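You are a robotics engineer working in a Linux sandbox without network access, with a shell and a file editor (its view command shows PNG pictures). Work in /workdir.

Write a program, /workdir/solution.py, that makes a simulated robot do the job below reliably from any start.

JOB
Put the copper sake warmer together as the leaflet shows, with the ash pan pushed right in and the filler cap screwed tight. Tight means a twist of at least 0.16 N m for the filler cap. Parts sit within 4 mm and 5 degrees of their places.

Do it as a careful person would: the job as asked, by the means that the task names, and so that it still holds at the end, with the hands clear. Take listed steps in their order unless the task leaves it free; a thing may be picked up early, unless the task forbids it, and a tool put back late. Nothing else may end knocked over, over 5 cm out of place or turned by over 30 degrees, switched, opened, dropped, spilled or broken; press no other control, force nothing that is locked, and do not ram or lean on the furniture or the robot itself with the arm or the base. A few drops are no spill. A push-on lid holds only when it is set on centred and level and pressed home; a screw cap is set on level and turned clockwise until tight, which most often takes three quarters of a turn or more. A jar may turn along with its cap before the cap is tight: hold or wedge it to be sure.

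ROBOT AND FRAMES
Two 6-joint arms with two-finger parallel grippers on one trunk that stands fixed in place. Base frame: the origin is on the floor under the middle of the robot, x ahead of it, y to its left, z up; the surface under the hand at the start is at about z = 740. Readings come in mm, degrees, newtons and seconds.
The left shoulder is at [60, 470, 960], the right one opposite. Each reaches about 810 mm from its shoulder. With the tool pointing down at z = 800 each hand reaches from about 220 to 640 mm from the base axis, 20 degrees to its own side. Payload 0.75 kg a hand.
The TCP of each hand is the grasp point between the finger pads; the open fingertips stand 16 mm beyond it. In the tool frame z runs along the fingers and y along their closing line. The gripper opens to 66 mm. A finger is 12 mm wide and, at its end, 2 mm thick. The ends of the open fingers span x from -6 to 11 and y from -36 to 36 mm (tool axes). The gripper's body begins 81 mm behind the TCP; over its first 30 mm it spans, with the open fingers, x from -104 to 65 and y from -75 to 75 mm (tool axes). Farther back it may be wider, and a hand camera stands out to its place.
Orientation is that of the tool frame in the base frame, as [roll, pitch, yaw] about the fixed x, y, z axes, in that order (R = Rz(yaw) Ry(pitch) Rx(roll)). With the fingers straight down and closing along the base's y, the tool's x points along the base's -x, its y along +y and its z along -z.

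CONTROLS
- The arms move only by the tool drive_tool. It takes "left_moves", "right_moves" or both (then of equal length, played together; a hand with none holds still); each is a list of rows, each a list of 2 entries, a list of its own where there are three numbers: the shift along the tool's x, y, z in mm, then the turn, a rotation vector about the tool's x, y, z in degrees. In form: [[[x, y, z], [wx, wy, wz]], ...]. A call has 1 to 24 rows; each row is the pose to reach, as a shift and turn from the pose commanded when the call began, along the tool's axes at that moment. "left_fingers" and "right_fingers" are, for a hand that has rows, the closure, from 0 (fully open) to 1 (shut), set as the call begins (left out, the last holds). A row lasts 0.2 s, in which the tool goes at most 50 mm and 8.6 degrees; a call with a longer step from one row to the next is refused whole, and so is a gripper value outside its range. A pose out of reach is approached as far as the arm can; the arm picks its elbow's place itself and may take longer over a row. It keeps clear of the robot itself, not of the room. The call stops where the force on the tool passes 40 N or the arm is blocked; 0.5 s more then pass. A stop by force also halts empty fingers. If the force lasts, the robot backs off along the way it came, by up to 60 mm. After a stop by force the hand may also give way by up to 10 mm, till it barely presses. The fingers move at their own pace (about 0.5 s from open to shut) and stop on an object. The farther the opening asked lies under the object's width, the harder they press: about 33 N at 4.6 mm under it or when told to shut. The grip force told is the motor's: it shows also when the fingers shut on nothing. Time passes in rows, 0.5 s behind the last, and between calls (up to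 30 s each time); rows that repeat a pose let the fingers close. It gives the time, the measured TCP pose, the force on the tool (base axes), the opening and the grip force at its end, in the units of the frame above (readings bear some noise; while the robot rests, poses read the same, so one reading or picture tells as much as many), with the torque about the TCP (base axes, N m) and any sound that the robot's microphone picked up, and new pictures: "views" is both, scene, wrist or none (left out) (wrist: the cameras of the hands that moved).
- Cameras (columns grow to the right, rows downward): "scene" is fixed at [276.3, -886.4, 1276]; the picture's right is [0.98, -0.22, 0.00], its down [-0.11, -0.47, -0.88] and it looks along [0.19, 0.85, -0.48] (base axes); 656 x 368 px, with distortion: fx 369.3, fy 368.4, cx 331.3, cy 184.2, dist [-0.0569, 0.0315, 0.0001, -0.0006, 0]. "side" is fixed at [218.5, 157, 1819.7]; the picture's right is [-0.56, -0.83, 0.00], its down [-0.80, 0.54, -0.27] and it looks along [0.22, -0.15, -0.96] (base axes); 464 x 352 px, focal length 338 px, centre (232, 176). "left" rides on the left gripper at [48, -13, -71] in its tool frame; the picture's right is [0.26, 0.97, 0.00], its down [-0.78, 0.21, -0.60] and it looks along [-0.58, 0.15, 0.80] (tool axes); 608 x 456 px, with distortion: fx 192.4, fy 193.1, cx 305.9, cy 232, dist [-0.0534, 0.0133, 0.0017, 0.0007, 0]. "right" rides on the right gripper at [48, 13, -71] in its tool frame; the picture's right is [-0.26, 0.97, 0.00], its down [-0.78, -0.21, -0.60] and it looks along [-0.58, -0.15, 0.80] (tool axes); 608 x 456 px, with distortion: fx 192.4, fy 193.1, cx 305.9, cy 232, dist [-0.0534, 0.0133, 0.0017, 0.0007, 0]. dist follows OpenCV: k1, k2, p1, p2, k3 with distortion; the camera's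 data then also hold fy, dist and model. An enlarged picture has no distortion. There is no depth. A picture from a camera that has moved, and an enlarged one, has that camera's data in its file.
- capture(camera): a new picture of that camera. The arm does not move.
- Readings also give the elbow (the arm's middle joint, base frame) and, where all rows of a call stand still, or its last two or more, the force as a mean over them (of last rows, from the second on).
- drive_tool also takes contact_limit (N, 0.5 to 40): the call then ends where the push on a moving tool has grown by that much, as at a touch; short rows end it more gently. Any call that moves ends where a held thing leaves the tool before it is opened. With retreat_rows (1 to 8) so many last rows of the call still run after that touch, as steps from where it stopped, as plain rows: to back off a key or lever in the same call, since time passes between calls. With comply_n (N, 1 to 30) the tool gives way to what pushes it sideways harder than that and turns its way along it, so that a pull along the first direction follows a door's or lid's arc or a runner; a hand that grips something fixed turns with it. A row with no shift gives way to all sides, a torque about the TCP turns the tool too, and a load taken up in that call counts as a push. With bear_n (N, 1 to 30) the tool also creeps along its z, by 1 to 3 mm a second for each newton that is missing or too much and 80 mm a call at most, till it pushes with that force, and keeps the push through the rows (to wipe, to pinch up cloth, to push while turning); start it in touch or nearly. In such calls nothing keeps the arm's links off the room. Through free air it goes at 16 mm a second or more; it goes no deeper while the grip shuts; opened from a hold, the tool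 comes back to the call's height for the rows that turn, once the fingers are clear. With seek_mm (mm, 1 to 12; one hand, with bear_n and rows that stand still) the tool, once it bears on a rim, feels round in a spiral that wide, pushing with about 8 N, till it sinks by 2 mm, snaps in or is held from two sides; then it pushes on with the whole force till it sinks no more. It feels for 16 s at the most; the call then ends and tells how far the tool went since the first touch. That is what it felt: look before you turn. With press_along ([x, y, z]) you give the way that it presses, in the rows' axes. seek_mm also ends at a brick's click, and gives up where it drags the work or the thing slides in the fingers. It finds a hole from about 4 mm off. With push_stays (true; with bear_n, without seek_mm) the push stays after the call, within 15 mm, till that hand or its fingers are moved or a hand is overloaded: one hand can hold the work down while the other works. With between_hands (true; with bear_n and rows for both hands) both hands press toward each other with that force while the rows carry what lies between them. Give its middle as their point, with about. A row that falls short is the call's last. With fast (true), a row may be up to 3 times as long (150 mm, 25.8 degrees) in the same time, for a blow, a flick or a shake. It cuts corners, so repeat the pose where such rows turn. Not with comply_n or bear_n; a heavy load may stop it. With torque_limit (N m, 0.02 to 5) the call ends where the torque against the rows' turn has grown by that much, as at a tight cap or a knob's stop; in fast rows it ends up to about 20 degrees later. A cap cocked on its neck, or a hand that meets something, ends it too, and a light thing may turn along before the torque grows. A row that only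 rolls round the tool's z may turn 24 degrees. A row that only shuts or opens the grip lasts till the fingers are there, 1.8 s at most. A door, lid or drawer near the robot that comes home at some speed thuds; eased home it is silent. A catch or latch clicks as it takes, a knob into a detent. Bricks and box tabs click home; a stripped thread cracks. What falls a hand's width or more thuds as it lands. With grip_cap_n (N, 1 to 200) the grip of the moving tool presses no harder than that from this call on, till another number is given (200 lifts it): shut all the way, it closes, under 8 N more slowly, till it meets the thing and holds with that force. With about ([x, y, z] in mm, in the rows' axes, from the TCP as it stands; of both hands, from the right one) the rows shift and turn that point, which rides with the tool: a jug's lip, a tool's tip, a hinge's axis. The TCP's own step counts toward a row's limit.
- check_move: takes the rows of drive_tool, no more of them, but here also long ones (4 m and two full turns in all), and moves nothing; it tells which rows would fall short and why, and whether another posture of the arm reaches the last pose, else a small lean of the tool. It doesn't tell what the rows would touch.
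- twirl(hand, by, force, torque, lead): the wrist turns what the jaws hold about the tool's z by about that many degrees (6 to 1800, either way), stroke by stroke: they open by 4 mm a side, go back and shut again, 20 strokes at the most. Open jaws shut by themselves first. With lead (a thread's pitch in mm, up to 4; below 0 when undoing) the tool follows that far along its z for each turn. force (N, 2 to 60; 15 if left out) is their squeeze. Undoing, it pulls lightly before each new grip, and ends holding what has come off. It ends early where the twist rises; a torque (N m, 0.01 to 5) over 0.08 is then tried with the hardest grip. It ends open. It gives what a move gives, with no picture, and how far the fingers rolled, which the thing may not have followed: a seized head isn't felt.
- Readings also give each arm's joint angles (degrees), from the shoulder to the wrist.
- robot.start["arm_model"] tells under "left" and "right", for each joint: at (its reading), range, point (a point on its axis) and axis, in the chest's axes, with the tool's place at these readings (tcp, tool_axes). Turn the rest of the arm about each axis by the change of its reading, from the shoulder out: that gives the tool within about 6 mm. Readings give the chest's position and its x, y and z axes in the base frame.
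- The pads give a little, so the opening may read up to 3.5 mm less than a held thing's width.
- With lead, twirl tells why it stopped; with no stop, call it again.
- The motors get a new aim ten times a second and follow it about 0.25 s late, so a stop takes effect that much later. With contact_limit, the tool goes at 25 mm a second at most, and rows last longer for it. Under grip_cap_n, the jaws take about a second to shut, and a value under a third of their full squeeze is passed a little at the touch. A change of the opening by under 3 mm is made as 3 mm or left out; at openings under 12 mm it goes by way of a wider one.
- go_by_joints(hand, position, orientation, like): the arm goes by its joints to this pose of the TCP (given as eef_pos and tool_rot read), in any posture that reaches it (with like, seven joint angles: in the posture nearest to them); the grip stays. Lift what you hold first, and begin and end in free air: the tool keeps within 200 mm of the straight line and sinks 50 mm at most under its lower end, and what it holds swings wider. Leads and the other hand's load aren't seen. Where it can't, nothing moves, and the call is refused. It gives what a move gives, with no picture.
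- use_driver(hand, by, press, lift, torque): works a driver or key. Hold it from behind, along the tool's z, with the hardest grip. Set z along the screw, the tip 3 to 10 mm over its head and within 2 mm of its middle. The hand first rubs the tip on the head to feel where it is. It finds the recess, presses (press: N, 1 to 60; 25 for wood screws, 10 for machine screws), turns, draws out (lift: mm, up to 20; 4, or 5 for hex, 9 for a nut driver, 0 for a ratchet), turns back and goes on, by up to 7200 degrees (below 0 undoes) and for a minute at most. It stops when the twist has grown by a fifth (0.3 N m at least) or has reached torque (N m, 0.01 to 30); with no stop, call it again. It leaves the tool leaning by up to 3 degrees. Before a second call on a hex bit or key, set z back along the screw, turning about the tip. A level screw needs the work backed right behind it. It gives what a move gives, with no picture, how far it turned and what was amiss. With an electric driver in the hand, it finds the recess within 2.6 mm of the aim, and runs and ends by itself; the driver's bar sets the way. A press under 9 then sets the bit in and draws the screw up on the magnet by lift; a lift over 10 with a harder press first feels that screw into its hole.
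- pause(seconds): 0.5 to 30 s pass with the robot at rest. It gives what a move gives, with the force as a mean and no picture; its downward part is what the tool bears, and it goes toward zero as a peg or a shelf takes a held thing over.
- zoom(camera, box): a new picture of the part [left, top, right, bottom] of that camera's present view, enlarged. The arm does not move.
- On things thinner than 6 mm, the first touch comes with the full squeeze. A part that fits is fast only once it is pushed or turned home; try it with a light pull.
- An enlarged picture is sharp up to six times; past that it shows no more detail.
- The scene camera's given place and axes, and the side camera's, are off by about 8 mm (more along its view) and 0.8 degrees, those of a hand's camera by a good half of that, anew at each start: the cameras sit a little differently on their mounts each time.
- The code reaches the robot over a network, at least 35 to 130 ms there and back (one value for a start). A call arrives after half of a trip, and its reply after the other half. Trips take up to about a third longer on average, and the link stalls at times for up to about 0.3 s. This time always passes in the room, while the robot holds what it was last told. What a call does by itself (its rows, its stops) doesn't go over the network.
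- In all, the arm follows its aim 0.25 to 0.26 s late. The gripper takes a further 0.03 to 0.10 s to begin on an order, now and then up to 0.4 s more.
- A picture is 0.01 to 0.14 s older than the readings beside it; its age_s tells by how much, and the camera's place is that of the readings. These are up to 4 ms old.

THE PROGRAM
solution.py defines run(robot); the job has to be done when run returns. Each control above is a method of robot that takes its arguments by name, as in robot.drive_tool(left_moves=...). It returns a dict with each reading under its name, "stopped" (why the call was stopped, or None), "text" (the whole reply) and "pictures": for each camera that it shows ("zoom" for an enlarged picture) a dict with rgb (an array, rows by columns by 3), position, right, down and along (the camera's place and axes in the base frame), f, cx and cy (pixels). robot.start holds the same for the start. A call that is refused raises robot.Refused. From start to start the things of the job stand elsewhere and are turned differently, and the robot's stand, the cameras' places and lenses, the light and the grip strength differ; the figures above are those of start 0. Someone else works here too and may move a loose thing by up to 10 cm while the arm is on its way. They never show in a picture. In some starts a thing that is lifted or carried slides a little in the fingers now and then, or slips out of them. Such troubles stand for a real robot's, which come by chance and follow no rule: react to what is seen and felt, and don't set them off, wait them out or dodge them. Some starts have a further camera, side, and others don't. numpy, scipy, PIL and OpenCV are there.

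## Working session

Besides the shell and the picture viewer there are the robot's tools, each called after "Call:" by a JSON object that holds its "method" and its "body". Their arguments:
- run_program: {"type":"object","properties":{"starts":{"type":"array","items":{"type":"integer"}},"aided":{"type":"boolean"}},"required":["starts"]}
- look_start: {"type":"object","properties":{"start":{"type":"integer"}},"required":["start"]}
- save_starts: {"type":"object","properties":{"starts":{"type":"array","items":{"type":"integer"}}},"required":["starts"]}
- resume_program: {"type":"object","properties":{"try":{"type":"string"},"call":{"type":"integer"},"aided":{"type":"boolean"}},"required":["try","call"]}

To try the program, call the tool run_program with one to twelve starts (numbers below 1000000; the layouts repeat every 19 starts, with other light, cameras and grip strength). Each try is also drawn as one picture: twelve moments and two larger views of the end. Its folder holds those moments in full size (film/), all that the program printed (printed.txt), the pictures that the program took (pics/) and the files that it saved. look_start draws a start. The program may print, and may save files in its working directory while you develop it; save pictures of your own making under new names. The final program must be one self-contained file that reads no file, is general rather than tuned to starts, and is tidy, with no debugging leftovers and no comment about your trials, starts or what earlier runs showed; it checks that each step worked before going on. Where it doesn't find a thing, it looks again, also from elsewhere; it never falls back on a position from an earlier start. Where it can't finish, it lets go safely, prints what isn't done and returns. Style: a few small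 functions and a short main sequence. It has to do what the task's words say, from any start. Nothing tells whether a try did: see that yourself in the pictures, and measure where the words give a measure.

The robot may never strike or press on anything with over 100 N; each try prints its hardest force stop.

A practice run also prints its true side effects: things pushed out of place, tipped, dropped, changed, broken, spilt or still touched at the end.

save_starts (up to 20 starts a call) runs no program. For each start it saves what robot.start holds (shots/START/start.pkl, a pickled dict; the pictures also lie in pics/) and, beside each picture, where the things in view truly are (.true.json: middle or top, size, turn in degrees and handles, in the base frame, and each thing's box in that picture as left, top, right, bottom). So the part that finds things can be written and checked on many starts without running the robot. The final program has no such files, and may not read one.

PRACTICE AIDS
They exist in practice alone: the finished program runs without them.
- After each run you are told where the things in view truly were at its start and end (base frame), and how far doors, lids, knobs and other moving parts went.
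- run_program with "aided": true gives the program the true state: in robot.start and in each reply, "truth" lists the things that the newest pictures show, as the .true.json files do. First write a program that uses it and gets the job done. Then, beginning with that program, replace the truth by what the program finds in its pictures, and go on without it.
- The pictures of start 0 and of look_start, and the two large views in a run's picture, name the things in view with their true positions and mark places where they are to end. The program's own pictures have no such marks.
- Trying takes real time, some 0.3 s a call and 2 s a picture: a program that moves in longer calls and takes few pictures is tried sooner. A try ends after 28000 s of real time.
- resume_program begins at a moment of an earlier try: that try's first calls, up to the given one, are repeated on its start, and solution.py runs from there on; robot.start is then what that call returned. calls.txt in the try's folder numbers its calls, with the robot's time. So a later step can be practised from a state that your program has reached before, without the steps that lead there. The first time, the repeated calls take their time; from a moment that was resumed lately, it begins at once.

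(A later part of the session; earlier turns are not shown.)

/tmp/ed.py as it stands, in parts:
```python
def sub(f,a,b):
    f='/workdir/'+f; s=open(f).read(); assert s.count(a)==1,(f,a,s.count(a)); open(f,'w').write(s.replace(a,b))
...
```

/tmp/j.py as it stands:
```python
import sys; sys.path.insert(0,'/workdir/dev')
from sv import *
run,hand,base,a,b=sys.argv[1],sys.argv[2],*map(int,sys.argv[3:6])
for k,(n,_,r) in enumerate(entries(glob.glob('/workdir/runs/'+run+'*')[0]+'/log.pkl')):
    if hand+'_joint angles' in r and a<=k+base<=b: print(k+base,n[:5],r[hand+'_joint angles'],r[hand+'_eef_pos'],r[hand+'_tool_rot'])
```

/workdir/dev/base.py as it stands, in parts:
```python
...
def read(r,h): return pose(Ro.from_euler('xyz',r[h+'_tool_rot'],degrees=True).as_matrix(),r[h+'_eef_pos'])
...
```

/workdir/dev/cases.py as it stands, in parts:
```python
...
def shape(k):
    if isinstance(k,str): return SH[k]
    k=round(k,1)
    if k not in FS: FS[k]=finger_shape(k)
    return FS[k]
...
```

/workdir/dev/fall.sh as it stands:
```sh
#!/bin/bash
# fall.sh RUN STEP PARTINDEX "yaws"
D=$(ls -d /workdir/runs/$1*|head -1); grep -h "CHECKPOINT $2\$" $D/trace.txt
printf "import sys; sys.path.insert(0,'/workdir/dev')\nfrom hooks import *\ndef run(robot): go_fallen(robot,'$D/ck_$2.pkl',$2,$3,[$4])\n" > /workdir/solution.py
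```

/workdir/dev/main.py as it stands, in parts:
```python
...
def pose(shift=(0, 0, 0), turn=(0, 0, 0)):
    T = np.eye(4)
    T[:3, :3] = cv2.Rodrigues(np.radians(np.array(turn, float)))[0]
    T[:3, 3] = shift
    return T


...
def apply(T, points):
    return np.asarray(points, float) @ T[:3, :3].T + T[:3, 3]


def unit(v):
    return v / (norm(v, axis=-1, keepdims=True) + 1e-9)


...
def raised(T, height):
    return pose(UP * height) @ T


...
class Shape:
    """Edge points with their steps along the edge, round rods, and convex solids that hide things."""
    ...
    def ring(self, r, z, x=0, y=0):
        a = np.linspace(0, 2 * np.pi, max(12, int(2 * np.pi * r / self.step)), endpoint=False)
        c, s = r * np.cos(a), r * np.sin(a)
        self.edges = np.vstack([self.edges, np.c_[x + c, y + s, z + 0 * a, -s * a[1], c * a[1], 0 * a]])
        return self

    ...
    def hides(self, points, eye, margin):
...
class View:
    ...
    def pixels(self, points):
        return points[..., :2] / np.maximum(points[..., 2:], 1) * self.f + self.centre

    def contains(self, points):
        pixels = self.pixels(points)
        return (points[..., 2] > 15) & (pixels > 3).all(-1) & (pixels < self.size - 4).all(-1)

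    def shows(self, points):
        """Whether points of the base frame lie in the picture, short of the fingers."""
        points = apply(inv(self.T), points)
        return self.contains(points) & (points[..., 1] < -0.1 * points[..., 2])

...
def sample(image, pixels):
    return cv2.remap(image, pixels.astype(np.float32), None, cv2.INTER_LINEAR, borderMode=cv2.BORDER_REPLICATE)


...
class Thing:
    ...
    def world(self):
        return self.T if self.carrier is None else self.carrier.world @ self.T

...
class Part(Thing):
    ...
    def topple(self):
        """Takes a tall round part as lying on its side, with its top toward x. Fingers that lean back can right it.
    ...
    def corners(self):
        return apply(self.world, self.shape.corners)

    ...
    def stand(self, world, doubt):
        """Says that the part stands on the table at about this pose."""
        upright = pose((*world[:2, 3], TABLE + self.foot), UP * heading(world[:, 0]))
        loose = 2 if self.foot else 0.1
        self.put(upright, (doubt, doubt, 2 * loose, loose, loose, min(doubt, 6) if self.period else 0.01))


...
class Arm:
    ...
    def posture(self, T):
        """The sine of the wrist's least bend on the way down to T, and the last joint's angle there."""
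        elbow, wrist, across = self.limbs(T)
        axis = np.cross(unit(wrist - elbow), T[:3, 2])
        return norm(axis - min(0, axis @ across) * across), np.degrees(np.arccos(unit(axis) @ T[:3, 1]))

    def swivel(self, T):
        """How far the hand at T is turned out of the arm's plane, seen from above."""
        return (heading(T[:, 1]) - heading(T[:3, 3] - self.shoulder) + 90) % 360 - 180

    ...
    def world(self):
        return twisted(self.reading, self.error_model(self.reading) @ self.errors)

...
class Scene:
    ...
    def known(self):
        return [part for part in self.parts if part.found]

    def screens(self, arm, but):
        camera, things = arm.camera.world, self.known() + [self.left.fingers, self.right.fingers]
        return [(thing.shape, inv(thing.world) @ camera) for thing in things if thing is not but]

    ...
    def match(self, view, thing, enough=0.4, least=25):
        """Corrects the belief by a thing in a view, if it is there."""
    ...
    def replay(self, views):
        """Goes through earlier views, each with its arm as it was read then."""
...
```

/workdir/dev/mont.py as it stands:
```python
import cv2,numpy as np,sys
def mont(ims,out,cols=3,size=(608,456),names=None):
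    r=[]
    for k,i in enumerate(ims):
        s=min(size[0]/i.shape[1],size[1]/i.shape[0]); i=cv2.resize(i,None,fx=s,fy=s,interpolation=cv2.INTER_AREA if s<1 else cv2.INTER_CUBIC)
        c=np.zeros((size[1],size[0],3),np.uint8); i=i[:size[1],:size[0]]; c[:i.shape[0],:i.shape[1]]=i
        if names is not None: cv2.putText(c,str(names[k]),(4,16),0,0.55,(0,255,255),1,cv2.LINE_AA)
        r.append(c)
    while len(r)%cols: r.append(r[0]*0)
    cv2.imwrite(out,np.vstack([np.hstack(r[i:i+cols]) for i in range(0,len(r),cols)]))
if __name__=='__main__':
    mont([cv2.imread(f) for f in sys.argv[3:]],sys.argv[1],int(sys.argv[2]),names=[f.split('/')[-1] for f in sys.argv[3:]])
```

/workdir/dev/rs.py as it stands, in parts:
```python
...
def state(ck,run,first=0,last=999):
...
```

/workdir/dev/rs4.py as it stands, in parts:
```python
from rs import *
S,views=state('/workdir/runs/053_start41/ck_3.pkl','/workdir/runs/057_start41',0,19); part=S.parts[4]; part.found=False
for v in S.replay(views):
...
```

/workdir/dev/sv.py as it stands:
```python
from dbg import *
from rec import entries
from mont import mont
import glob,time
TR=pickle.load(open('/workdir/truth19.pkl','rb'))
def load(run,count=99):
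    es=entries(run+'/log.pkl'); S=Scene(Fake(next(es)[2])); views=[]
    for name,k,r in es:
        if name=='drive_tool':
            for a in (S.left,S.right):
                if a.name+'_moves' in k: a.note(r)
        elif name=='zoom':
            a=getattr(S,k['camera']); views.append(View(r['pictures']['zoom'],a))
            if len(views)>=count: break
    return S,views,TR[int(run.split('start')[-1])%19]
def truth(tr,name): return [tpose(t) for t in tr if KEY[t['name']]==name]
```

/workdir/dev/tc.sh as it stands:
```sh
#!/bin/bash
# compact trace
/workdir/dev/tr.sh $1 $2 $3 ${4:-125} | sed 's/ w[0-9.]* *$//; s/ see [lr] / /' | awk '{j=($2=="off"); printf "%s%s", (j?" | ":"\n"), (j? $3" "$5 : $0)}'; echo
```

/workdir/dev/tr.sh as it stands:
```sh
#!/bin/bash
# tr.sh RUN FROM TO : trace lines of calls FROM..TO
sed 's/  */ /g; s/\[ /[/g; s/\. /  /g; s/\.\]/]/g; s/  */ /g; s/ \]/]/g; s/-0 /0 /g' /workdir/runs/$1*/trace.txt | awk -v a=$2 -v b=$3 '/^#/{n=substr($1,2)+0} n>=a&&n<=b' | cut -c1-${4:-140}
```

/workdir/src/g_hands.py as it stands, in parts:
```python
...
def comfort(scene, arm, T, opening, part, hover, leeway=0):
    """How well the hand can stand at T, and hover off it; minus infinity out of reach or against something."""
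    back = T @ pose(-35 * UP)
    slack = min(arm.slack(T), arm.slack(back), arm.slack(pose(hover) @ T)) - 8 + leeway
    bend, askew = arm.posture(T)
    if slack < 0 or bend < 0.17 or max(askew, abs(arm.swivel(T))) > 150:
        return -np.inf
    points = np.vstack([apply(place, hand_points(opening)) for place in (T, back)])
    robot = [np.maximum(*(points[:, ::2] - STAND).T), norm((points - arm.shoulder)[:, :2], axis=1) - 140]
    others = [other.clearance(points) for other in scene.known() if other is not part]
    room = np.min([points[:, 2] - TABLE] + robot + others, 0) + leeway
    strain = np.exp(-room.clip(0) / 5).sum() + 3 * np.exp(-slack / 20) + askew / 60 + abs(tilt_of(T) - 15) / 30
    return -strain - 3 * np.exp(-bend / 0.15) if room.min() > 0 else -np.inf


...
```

```bash
cd /workdir/dev && cat > _e.py <<'EOF'
from ed import *
sub('src/g_hands.py','''    if slack < 0 or bend < 0.17 or max(askew, abs(arm.swivel(T))) > 150:''','''    if slack < 0 or bend < 0.17 or max(askew, arm.posture(raised(T, 200))[1], abs(arm.swivel(T))) > 150:''')
EOF
python3 _e.py; (timeout 550 python3 d2.py 0 1 2 3 4 5 6 7 8 9 > /tmp/d2a2.txt 2>&1 & timeout 550 python3 d2.py 10 11 12 13 14 15 16 17 18 > /tmp/d2b2.txt 2>&1; wait; diff <(cat /tmp/d2a.txt /tmp/d2b.txt | sed 's/ [0-9]*s$//') <(cat /tmp/d2a2.txt /tmp/d2b2.txt | sed 's/ [0-9]*s$//')); (timeout 260 python3 d4.py 0 25 > /tmp/a.txt 2>&1 & timeout 260 python3 d4.py 25 50 > /tmp/b.txt 2>&1; wait; cat /tmp/a.txt /tmp/b.txt | grep -E "NONE|Error")
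```

```text
2 briquette (287,337,113) d262 lt15(3) NONE 2s
16 beaker (730,-73,-146) d778 NONE 4s
26 briquette (597,317,-155) d558 lt5(6) NONE 1s
```

Call:
{"method": "resume_program", "body": {"try": "053_start41", "call": 257}}

```text
start 41: the program ran to its end; ended at 455 s after 19 calls; force stops 0; side effects: kd pot is still touched; kd pot does not stay where it was left; picture: runs/060_start41/film.png
truly, at the start (base frame, mm): copper warmer body middle [656.0, 55.0, 809.0], turned -95.0 degrees; ash pan middle [390.0, 239.0, 755.0], turned -87.0 degrees; iron fire pot middle [529.0, 416.0, 778.0], turned -115.0 degrees; charcoal briquette middle [459.0, 324.0, 763.0], turned -98.0 degrees; snack grill middle [702.0, 308.0, 772.0], turned 10.0 degrees; bath cover middle [470.0, -297.0, 757.0], turned -125.0 degrees; tin beaker middle [617.0, -195.0, 798.0], turned -96.0 degrees; beaker lid middle [352.0, 74.0, 754.0], turned -106.0 degrees; tin beaker middle [616.0, -316.0, 798.0], turned -83.0 degrees; beaker lid middle [373.0, -79.0, 754.0], turned -53.0 degrees; sake thermometer middle [629.0, 454.0, 786.0], turned -90.0 degrees; filler cap middle [468.0, 67.0, 749.0], turned -66.0 degrees
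truly, at the end (base frame, mm): copper warmer body middle [473.0, 0.0, 809.0], turned -110.0 degrees; ash pan middle [464.0, 108.0, 768.0], turned -110.0 degrees; iron fire pot middle [501.0, 412.0, 909.0], turned -25.0 degrees; charcoal briquette middle [459.0, 324.0, 763.0], turned -98.0 degrees; snack grill middle [579.0, 521.0, 772.0], turned -30.0 degrees; bath cover middle [470.0, -297.0, 757.0], turned -125.0 degrees; tin beaker middle [617.0, -195.0, 798.0], turned -96.0 degrees; beaker lid middle [362.0, -201.0, 754.0], turned -121.0 degrees; tin beaker middle [616.0, -316.0, 798.0], turned -83.0 degrees; beaker lid middle [280.0, -141.0, 754.0], turned -38.0 degrees; sake thermometer middle [629.0, 454.0, 786.0], turned -90.0 degrees; filler cap middle [281.0, -220.0, 749.0], turned -6.0 degrees
FAILED Setback('the left arm does not get through')
```

```bash
cd /workdir && dev/tc.sh 060_start41 259 300 170 | cut -c1-200 | grep -v "^ *~" | sed -n '3,30p';python3 /tmp/j.py 060 left 257 270 280
```

```text
#260 mv r [-106 -250 32] miss [0.5 0.5 -0.8 0.8 -0.3 0.1] F [7 0 2]
#260 take left fire pot tilt15 hd0
#261 grip 66 -> 65.9
#262 mv l [0 0 162] miss [0.1 -0.1 0.9 0 0.1 0.1] F [1 -2 -7]
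#263 mv l [116 289 -1] miss [0.6 0 -3.2 -0.6 0.5 -0.3] F [-11 0 -2]
#264 mv l [-1 0 -97] miss [-0.6 -0.1 -0.5 -0.2 0.1 0.2] F [2 0 5]
#265 fire pot 0.73 n217 [-0.8 -1.4 -0.2 -0.1 0.1 -0]
#266 mv l [0 -2 -40] miss [-0.5 -0.8 -0.1 0.2 0 -0.2] F [1 1 4]
#267 fire pot 0.76 n216 [-0.2 0 0.2 0.1 -0.1 0]
#268 mv l [5 1 -18] miss [0.7 -1.5 1.3 0 -0.1 0.1] F [-9 1 2]
#269 mv l [-1 2 -1] miss [-0.2 0.3 -0.6 -0.2 -0.1 0.1] F [1 -1 3]
#270 grip 0 -> 55.4
#271 mv l [0 0 60] miss [-0.1 1.2 -4.5 0.1 0.3 0.2] F [3 0 -11]
#272 fire pot 0.83 n204 [-0.4 0.5 0.5 0.1 -0.3 -0]
#272 carry fire pot
#273 mv l [0 0 143] miss [-1.8 0.4 -0.5 -0.3 0.3 0.1] F [4 -1 -9]
#274 mv l [-29 6 0] miss [-1.6 1.6 -1 0.2 -0.1 -0.2] F [14 -1 -2]
#275 mv l [-27 4 1] miss [0.3 0.2 0.6 0 -0.2 0.2] F [10 -1 -3]
#276 mv l [0 0 -179] miss [-1 -8.8 96 -1.5 1.6 -1.6] F [0 1 2] w55.4 SHORT joint 6 at its end 
#276 File "/workdir/dev/main.py", line 1097, in carry
 part.carrier.travel(pose(hover) @ goal @ inv(part.T), tallest + part.hold.point[2] + 30)
 File "/workdir/dev/main.py", line 786, in travel
 self.move(self.within_reach(goal))
 File "/workdir/dev/main.py", line 739, in move
 raise Setback(f"the {self.name} arm does not get through")
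main.Setback: the left arm does not get through

270 drive [6.1, 27.8, 0.0, 100.4, 0.0, 38.6, 6.7] [530.8, 419.5, 817.7] [-178.5, 13.1, -179.2]
271 drive [6.0, 22.0, 0.0, 97.5, 0.0, 47.8, 6.5] [530.3, 420.4, 873.2] [-178.5, 12.7, -179.2]
273 drive [5.8, 13.7, 0.0, 81.4, 0.7, 72.4, 5.7] [528.3, 420.3, 1016.1] [-178.0, 12.4, -179.6]
274 drive [4.3, -2.1, 0.0, 107.4, 4.0, 43.5, 51.0] [499.4, 427.6, 1012.6] [-152.5, 15.9, -127.2]
275 drive [13.1, -10.7, 0.0, 123.3, -39.7, 29.8, 145.1] [473.9, 439.3, 1013.2] [-133.4, -0.6, -76.5]
276 drive [13.2, -1.9, 0.0, 131.0, -66.7, 18.9, 174.7] [475.6, 433.7, 934.0] [-134.1, -1.2, -77.5]
```

```bash
cd /workdir/dev && cat > _e.py <<'EOF'
from ed import *
sub('src/g_hands.py','''    if slack < 0 or bend < 0.17 or max(askew, arm.posture(raised(T, 200))[1], abs(arm.swivel(T))) > 150:
        return -np.inf
''','''    if slack < 0 or bend < 0.17 or abs(arm.swivel(T)) > 150:
        return -np.inf
    if any(arm.posture(raised(T, height))[1] > 150 for height in range(0, 250, 50)):
        return -np.inf
''')
EOF
python3 _e.py; (timeout 550 python3 d2.py 0 1 2 3 4 5 6 7 8 9 > /tmp/d2a2.txt 2>&1 & timeout 550 python3 d2.py 10 11 12 13 14 15 16 17 18 > /tmp/d2b2.txt 2>&1; wait; diff <(cat /tmp/d2a.txt /tmp/d2b.txt | sed 's/ [0-9]*s$//') <(cat /tmp/d2a2.txt /tmp/d2b2.txt | sed 's/ [0-9]*s$//')); cat /tmp/d2a2.txt /tmp/d2b2.txt | awk '{printf "%s ",$NF}'; (timeout 260 python3 d4.py 0 25 > /tmp/a.txt 2>&1 & timeout 260 python3 d4.py 25 50 > /tmp/b.txt 2>&1; wait; cat /tmp/a.txt /tmp/b.txt | grep -E "NONE|Error"); cd ..;  dev/fall.sh 053_start41 3 4 "100,10,-150"
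```

```text
12s 9s 13s 16s 10s 12s 11s 14s 8s 15s 14s 15s 10s 19s 10s 9s 12s 12s 10s 2 briquette (287,337,113) d262 lt15(3) NONE 2s
16 beaker (730,-73,-146) d778 NONE 5s
26 briquette (597,317,-155) d558 lt5(6) NONE 1s
#257 CHECKPOINT 3
```

Call:
{"method": "resume_program", "body": {"try": "053_start41", "call": 257}}

```text
start 41: the program ran to its end; ended at 951 s after 333 calls; force stops 0; side effects: none; picture: runs/061_start41/film.png
truly, at the start (base frame, mm): copper warmer body middle [656.0, 55.0, 809.0], turned -95.0 degrees; ash pan middle [390.0, 239.0, 755.0], turned -87.0 degrees; iron fire pot middle [529.0, 416.0, 778.0], turned -115.0 degrees; charcoal briquette middle [459.0, 324.0, 763.0], turned -98.0 degrees; snack grill middle [702.0, 308.0, 772.0], turned 10.0 degrees; bath cover middle [470.0, -297.0, 757.0], turned -125.0 degrees; tin beaker middle [617.0, -195.0, 798.0], turned -96.0 degrees; beaker lid middle [352.0, 74.0, 754.0], turned -106.0 degrees; tin beaker middle [616.0, -316.0, 798.0], turned -83.0 degrees; beaker lid middle [373.0, -79.0, 754.0], turned -53.0 degrees; sake thermometer middle [629.0, 454.0, 786.0], turned -90.0 degrees; filler cap middle [468.0, 67.0, 749.0], turned -66.0 degrees
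truly, at the end (base frame, mm): 
laid fire pot [493. 417. 764.] 100
#280 the fire pot is not where it was
found False [501. 415. 740.] 0
stood None [501. 415. 740.]
laid fire pot [421. 415. 764.] 10
#310 the fire pot is not where it was
found True [484. 442. 740.] -170
stood None [483. 436. 740.]
laid fire pot [443. 436. 764.] -150
#420 the fire pot is not where it was
found True [419. 359. 740.] -153
stood None [421. 356. 740.]
#496 the fire pot is not where it was
#510 the fire pot is not where it was
the fire pot does not sit in its place
```

```bash
cd /workdir && grep -E "support|stand_up|SETBACK|take " runs/061_start41/trace.txt | awk '$0!~/ 4 0\./' | cut -c1-100; ls runs/061_start41/ov | tr '\n' ' '
```

```text
#260 take left fire pot tilt15 hd0
#280 SETBACK the fire pot is not where it was
#291 take left fire pot tilt20 hd0
#310 SETBACK the fire pot is not where it was
#352   support [484. 442.] 10 18 0.523
#352   support [484. 442.] -170 18 0.536
#352 stand_up fire pot
#353 take left fire pot tilt15 hd-180
#373 take left fire pot tilt47 hd0
#400 take left fire pot tilt15 hd75
#420 SETBACK the fire pot is not where it was
#463   support [419. 359.] -153 18 0.666
#463   support [419. 359.] 27 18 0.640
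#463 stand_up fire pot
#464 take left fire pot tilt47 hd0
#491 take left fire pot tilt20 hd75
#496 SETBACK the fire pot is not where it was
#506 take left fire pot tilt20 hd-15
#510 SETBACK the fire pot is not where it was
#520 take left fire pot tilt25 hd-15
265.jpg 267.jpg 273.jpg 287.jpg 289.jpg 291.jpg 295.jpg 297.jpg 303.jpg 316.jpg 318.jpg 320.jpg 322.jpg 324.jpg 326.jpg 328.jpg 330.jpg 332.jpg 336.jpg 338.jpg 340.jpg 342.jpg 344.jpg 346.jpg 348.jpg 350.jpg 352.jpg 357.jpg 359.jpg 364.jpg 368.jpg 373.jpg 380.jpg 382.jpg 384.jpg 390.jpg 395.jpg 400.jpg 405.jpg 407.jpg 412.jpg 427.jpg 429.jpg 431.jpg 433.jpg 435.jpg 437.jpg 439.jpg 441.jpg 443.jpg 447.jpg 449.jpg 451.jpg 453.jpg 455.jpg 457.jpg 459.jpg 461.jpg 463.jpg 469.jpg 471.jpg 473.jpg 475.jpg 481.jpg 486.jpg 491.jpg 496.jpg 502.jpg 504.jpg 506.jpg 510.jpg 516.jpg 518.jpg 520.jpg 524.jpg 526.jpg 531.jpg 534.jpg 535.jpg 537.jpg 539.jpg 541.jpg 543.jpg 545.jpg 547.jpg 549.jpg 551.jpg 553.jpg 555.jpg 557.jpg 559.jpg 561.jpg 563.jpg 565.jpg 567.jpg 569.jpg 571.jpg 573.jpg 575.jpg 577.jpg 579.jpg 581.jpg 583.jpg 588.jpg 
```

```bash
cd /workdir/runs/061_start41/ov && python3 /workdir/dev/mont.py /tmp/m.png 3 316.jpg 332.jpg 357.jpg 400.jpg 496.jpg 524.jpg
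```

```text
(no output)
```

View /tmp/m.png

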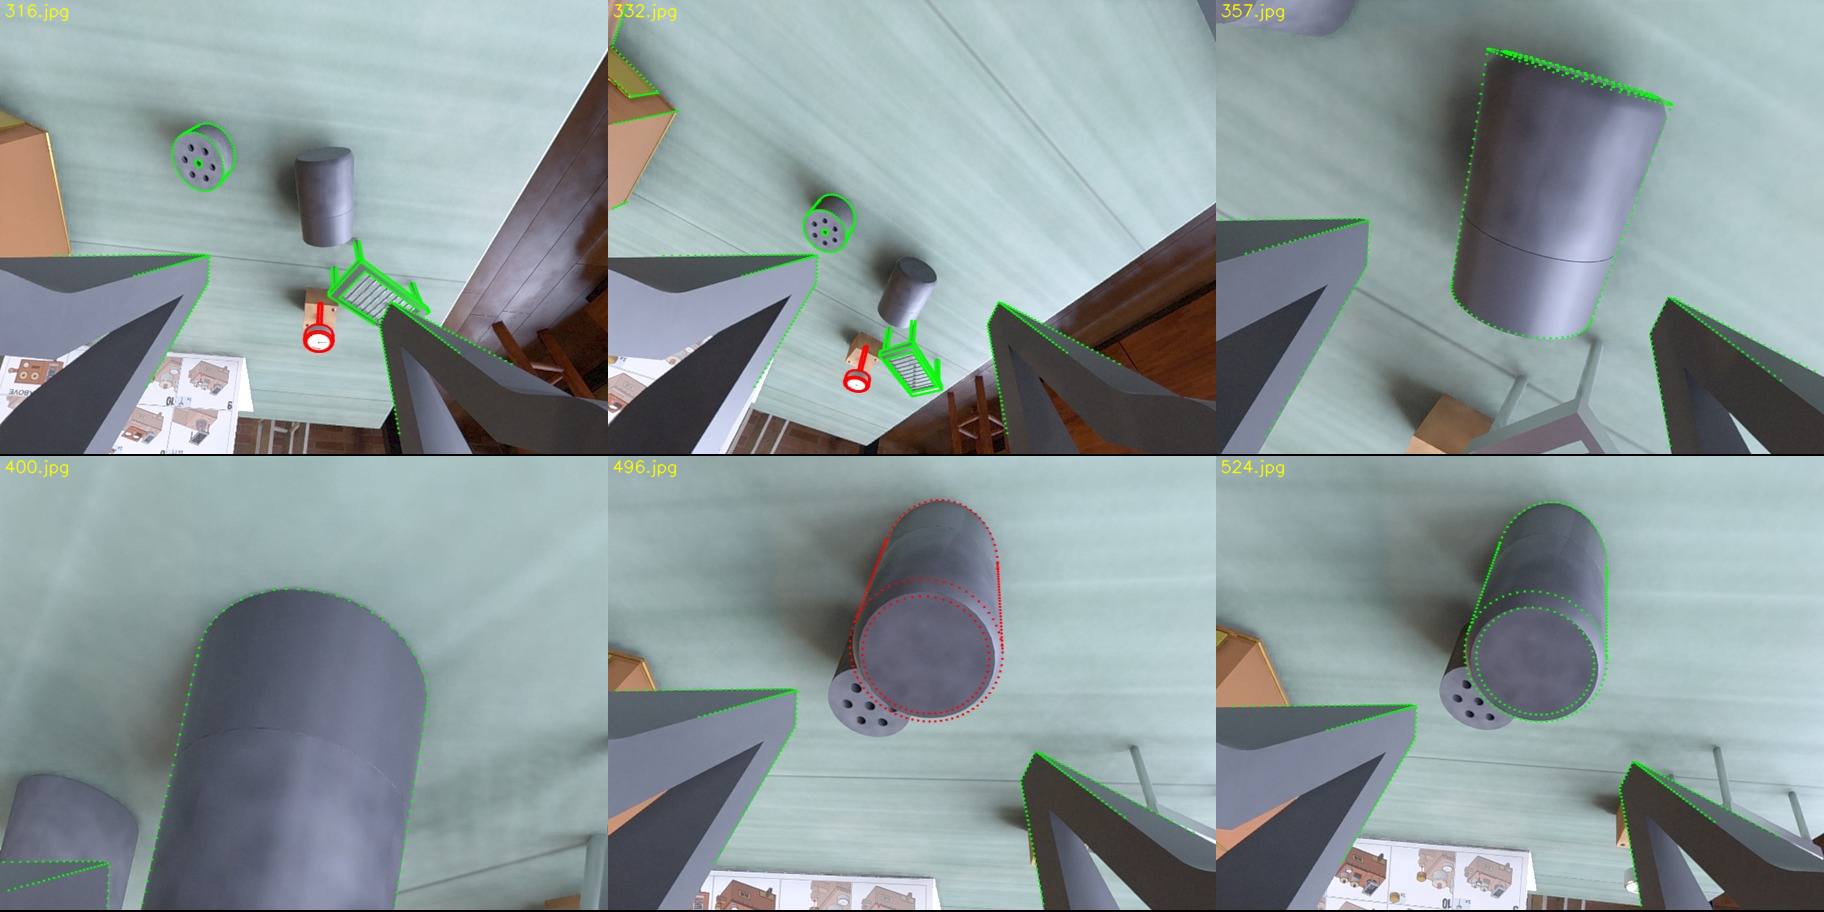

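```bash
cd /workdir/dev && cat > rs3.py <<'EOF'
from rs import *
CASES=[('053_start41/ck_3','057_start41',4,0,19,(474,409),171),('053_start46/ck_7','054_start46',5,0,38,(613,-269),105),
('053_start41/ck_3','061_start41',4,58,95,(484,442),10),('053_start41/ck_3','061_start41',4,168,206,(419,359),27)]
for ck,run,i,first,last,tr,yaw in CASES:
    S,views=state('/workdir/runs/%s.pkl'%ck,'/workdir/runs/'+run,first,last); part=S.parts[i]; part.found=False
    for v in S.replay(views):
        for t in S.known(): S.match(v,t,.55)
    part.topple(); part.stand(pose((*tr,740),UP*yaw),4)
    for v in S.replay(views): S.match(v,part)
    half=part.shape.corners[:,0].max(); r=part.level; print(run)
    for e in (1,-1):
        out=[]
        for v in S.replay(views):
            end=apply(part.world,(e*half,0,r)); c=unit(v.T[:3,3]-end)@part.world[:3,0]*e
            if c>.15 and v.shows(end):
                P=apply(inv(v.T)@part.world,[(e*half,0,r),(0,0,2*r)]); t=sample(v.tone,v.pixels(P)[None])[0].mean(1)
                hid=any(s.hides(apply(b,P),b[:3,3],1.5).any() for s,b in S.screens(v.arm,part))
                out.append('%.2f:%.2f%s'%(c,t[1]-t[0],'h'*hid))
        print('  ','mouth ' if e>0 else 'bottom',*out)
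EOF
python3 rs3.py
```

```text
057_start41
   mouth  0.33:1.21 0.37:1.20
   bottom
054_start46
   mouth  0.51:1.32 0.34:1.25 0.72:1.53h 0.70:1.65 0.88:-0.01h
   bottom 0.32:1.35
061_start41
   mouth 
   bottom 0.19:0.14 0.18:0.27 0.45:0.60 0.47:0.53
061_start41
   mouth 
   bottom 0.47:0.18 0.24:0.28
```

```bash
cd /workdir/dev && python3 - <<'EOF'
s=open('rs3.py').read()
s=s.replace("out.append('%.2f:%.2f%s'%(c,t[1]-t[0],'h'*hid))","out.append('%.2f:%.2f%s'%(c,np.median(v.tone)-t[0],'h'*hid)); u=v.pixels(P)[0].astype(int); IM.append(cv2.getRectSubPix(v.rgb[:,:,::-1].copy(),(90,90),tuple(u.astype(float).tolist()))); NM.append(out[-1]+(' m' if e>0 else ' b'))")
s=s.replace("for ck,run","IM=[];NM=[]\nfor ck,run")+"mont(IM,'/tmp/m.png',7,(200,200),NM)\n"
open('rs3.py','w').write(s)
EOF
python3 rs3.py
```

```text
057_start41
   mouth  0.33:1.61 0.37:1.74
   bottom
054_start46
   mouth  0.51:0.79 0.34:0.80 0.72:0.85h 0.70:0.91 0.88:0.38h
   bottom 0.32:0.55
061_start41
   mouth 
   bottom 0.19:0.73 0.18:0.72 0.45:0.94 0.47:1.08
061_start41
   mouth 
   bottom 0.47:1.10 0.24:1.01
```

View /tmp/m.png

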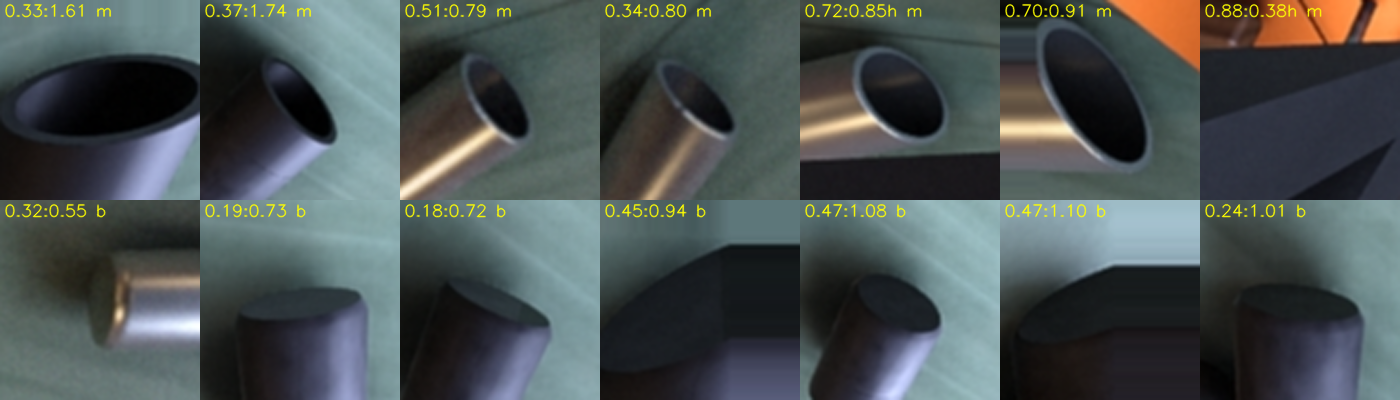

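```bash
cd /workdir/dev && python3 - <<'EOF'
s=open('rs3.py').read()
s=s.replace("out.append('%.2f:%.2f%s'%(c,np.median(v.tone)-t[0],'h'*hid));","Q=apply(inv(v.T)@part.world@part.lying,Shape().ring(.65*r,half+e*half).edges[:,:3]); q=sample(v.tone,v.pixels(Q)[None])[0].mean(1); out.append('%.2f:%.2f/%.2f%s%s'%(c,q.std(),q.min(),'h'*hid,'' if v.contains(Q).all() else 'o'));")
open('rs3.py','w').write(s)
EOF
python3 rs3.py
```

```text
057_start41
   mouth  0.33:0.46/3.25 0.37:0.46/3.26
   bottom
054_start46
   mouth  0.51:0.28/3.44 0.34:0.26/3.47 0.72:0.27/3.35h 0.70:0.30/3.35 0.88:0.12/4.08h
   bottom 0.32:0.12/4.08
061_start41
   mouth 
   bottom 0.19:0.04/4.27 0.18:0.05/4.19 0.45:0.06/3.81o 0.47:0.04/3.93
061_start41
   mouth 
   bottom 0.47:0.12/3.79o 0.24:0.06/3.87
```

```bash
cd /workdir; wc -l src/*; cat src/f_cell.py
```

```text
  109 src/a_geometry.py
  180 src/b_shapes.py
  175 src/c_vision.py
  121 src/d_belief.py
  223 src/e_arm.py
  177 src/f_cell.py
  199 src/g_hands.py
   83 src/h_body.py
  258 src/i_job.py
 1525 total
# ---------------------------------------------------------------- looking

SAFE = 980
STATIONS = ((430, 40, 1050, -10, 35), (370, 40, 1000, -35, 0), (520, 140, 1020, 15, 20),
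            (400, 240, 1020, -45, 25), (550, 330, 1000, -10, 20), (370, 330, 1000, 10, 5))


class Scene:
    def __init__(self, robot):
        self.robot, self.belief, self.whim, self.ends = robot, Belief(), 0, None
        self.arms = self.left, self.right = left, right = [Arm(robot, self.belief, name) for name in ("left", "right")]
        walls = [Hold((-113, 6, 113), 90, 26, 46), Hold((121, -15, 110), 90, 8.6, 30)]
        walls += [Hold((x, -66, 110), way, 8, 30) for x, way in ((2, 180), (40, 180), (20, 0), (60, 0))]
        handle = [Hold((0, y, 13), 90, 16, 34, tilts) for y, tilts in ((-44, range(15)), (-38, range(15, 70)))]
        frame = [Hold((0, y, 60), 90, 54, 66) for y in (0, -30)]
        legs = [Hold(apply(pose((-22, 50.1 * side, 17), -way * side * UP), (2, 0, 0)), -way * side, 5.5, 24, range(45, 70))
                for side in (-1, 1) for way in range(-5, 90, 10)]
        dial = [Hold((0, 0, 80), way, 36, 50) for way in range(0, 360, 10)]
        self.body = Part("body", right, body_shape(), TOP, walls, 360)
        self.cover = Part("bath cover", right, cover_shape(), 10, [Hold((-15, -28.8, 21), 180, 13.4, 34)], 360)
        self.pan = Part("ash pan", left, pan_shape(), 26, handle, 360, tilts=(20, 25, 30))
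        self.grill = Part("grill", left, grill_shape(), 64, frame + legs, 180, tilts=range(0, 45, 5))
        self.pot = Part("fire pot", left, pot_shape(), 76, [Hold((0, 0, 70), 0, 56, 66)])
        self.beakers = [Part("beaker", right, beaker_shape(), 116, [Hold((0, 0, 103), 0, 48, 62)]) for _ in range(2)]
        self.lids = [Part("beaker lid", right, lid_shape(), 12, [Hold((0, 0, 23), 0, 14, 34)]) for _ in range(2)]
        self.briquette = Part("briquette", left, briquette_shape(), 46, [Hold((0, 0, 42), 0, 44, 60)])
        self.thermometer = Part("thermometer", left, thermometer_shape(), 83, dial, foot=3.5, tilts=STEEP_TILTS)
        self.cap = Part("filler cap", right, cap_shape(), 18, [Hold((-2.2, 0, 11), 0, 32, 50)], tilts=[0])
        self.cover.seated, self.thermometer.turns = cover_shape(seated=True), [pose()]
        self.parts = [member for member in self.belief.members if isinstance(member, Part)]

    def known(self):
        return [part for part in self.parts if part.found]

    def screens(self, arm, but):
        camera, things = arm.camera.world, self.known() + [self.left.fingers, self.right.fingers]
        return [(thing.shape, inv(thing.world) @ camera) for thing in things if thing is not but]

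    def compare(self, view, thing, least=25):
        """Fits a thing in a view. Gives the share of its edges that match, and what there is to learn."""
        camera = view.arm.camera
        G = inv(adjoint(thing.world)) @ (thing.influence() - camera.influence())
        prior = inv(camera.world) @ thing.world
        found = best_fit(view, thing.shape, prior, G @ self.belief.P @ G.T, self.screens(view.arm, thing), least)
        if found is None:
            return None, None
        depth = 0.004 * np.r_[inv(prior)[:3, 3], 0, 0, 0]
        return found[1], (G, gap(prior, found[0]), found[2], np.outer(depth, depth) + 0.05 ** 2 * np.eye(6))

    def match(self, view, thing, enough=0.4, least=25):
        """Corrects the belief by a thing in a view, if it is there."""
        share, lesson = self.compare(view, thing, least)
        if share is None or share < enough:
            return False
        self.belief.learn(*lesson)
        view.T = view.arm.camera.world
        return True

    def replay(self, views):
        """Goes through earlier views, each with its arm as it was read then."""
        for view in views:
            view.arm.recall(*view.reading)
            view.T = view.arm.camera.world
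            yield view
        for arm in self.arms:
            arm.recall(*arm.latest)

    def support(self, part, T, views, doubt, count=4):
        """How well the nearest views bear out that the part stands at about T."""
        part.stand(T, doubt)
        middle = T[:3, 3] + UP * part.level
        views = sorted((view for view in views if view.shows(middle)), key=lambda view: norm(view.T[:3, 3] - middle))
        shares = [self.compare(view, part)[0] for view in self.replay(views[:count])]
        shares = [share for share in shares if share is not None]
        return (sum(shares) + 0.1) / (len(shares) + 0.3)

    def vacant(self, T):
        return all(outside(other.corners, T[:2, 3]) > 12 for other in self.known() if other.carrier is None)

    def discover(self, part, views):
        """Searches the views for a part on the table."""
        part.found, blur = False, 2 if part is self.body else 1
        places = [spot for spot in spots(views, part, (200, -640), (320, 640), blur) if self.vacant(spot[1])]
        support, T = best((merit / 2 + self.support(part, T, views, 6 * blur), T) for merit, T in places[:6])
        if support > 0.65:
            part.found = True
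            part.stand(T, 6 * blur)
            for view in self.replay(views):
                self.match(view, part)
        return part.found

    def tour(self, arm, stations):
        """Pictures from several stations, each matched with the things that are known."""
        views, side = [], np.sign(arm.shoulder[1])
        for x, y, z, yaw, tilt in stations:
            arm.travel(tool_pose((x, y * side, z), yaw * side, tilt), SAFE)
            views.append(arm.view())
            for thing in [arm.fingers] + self.known():
                self.match(views[-1], thing, 0.55)
        return views

    def survey(self):
        """Finds the body, learns the arms' errors from it, and finds the other parts and the table's ends."""
        views = []
        for arm in self.arms:
            self.clear_for(arm)
            for station in STATIONS:
                views += self.tour(arm, [station])
                if not self.body.found:
                    self.discover(self.body, views[-1:])
        for view in self.replay(views):
            self.match(view, self.body, 0.55)
        for part in self.parts:
            if not (part.found or self.discover(part, views)):
                self.search(part)
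        self.ends = table_ends(views, np.vstack([part.corners for part in self.parts]))

    def search(self, part):
        """Looks for a part round its last place, then all over the table, and at last for it lying on its side."""
        part.rise()
        part.found, views, last = False, [], part.world[:3, 3]
        for arm in sorted((arm for arm in self.arms if not arm.load), key=lambda arm: norm(arm.shoulder - last)):
            self.clear_for(arm)
            x, y = np.clip(last[0], 400, 650), np.clip(last[1] * np.sign(arm.shoulder[1]), -50, 500)
            near = [(x - 50, y + dy, 1000, yaw, tilt) for dy, yaw, tilt in ((10, -10, 10), (70, -30, 0), (-30, 15, 5))]
            for stations in (near, [(x - 20, y + 40, z, yaw + 10, tilt + 5) for x, y, z, yaw, tilt in STATIONS]):
                views += self.tour(arm, stations)
                if self.discover(part, views):
                    return
        if part in (self.pot, self.briquette, *self.beakers):
            part.topple()
            if self.discover(part, views):
                ways = part.world, part.world @ pose(turn=180 * UP)
                return part.stand(best((self.support(part, T, views, 2, len(views)), T) for T in ways)[1], 4)
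        part.stand(pose(last), 20)
        raise Setback(f"the {part.name} is not to be found")

    def clear_for(self, worker):
        """Takes every arm but the worker out of the way."""
        for arm in self.arms:
            rest = tool_pose((300, arm.shoulder[1], 1050), 0, 0)
            if arm is not worker and norm(twist(arm.world, rest)[:3]) > 80:
                arm.travel(rest, SAFE)

    def recognise(self, view, thing, doubt, enough, needed):
        """Matches a thing that may have moved a little or, if much of it shows and fits clearly better, a lot."""
        before, trials = self.belief.P, []
        for widen, least, handicap in ((doubt, 14, 0), (4, 65, 0.06), (12, 65, 0.1)):
            self.belief.P = before.copy()
            thing.loosen(widen)
            share, lesson = self.compare(view, thing, least)
            if share is not None:
                trials.append((share - handicap, (self.belief.P, lesson)))
                if share > 0.6:
                    break
        share, choice = best(trials)
        self.belief.P = choice[0] if share >= enough else before
        if share >= enough:
            self.belief.learn(*choice[1])
        elif needed or len(trials) > 1:
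            raise Missing(thing)

    def look(self, arm, part, points, doubt=1.0, enough=0.4, host=None):
        """Corrects the belief by a close picture of a part, and of a host with all that it sits in, if they show."""
        view, hosts = arm.view(points), []
        while host is not None:
            host, hosts = host.carrier, [host] + hosts
        self.match(view, arm.fingers)
        for thing in sorted(hosts + [part], key=lambda thing: isinstance(thing.carrier, Part)):
            if thing is part or thing.carrier is None:
                self.recognise(view, thing, doubt, enough, thing is part)
            else:
                thing.loosen(0.1)
                self.match(view, thing, enough, 14)
        return view
```

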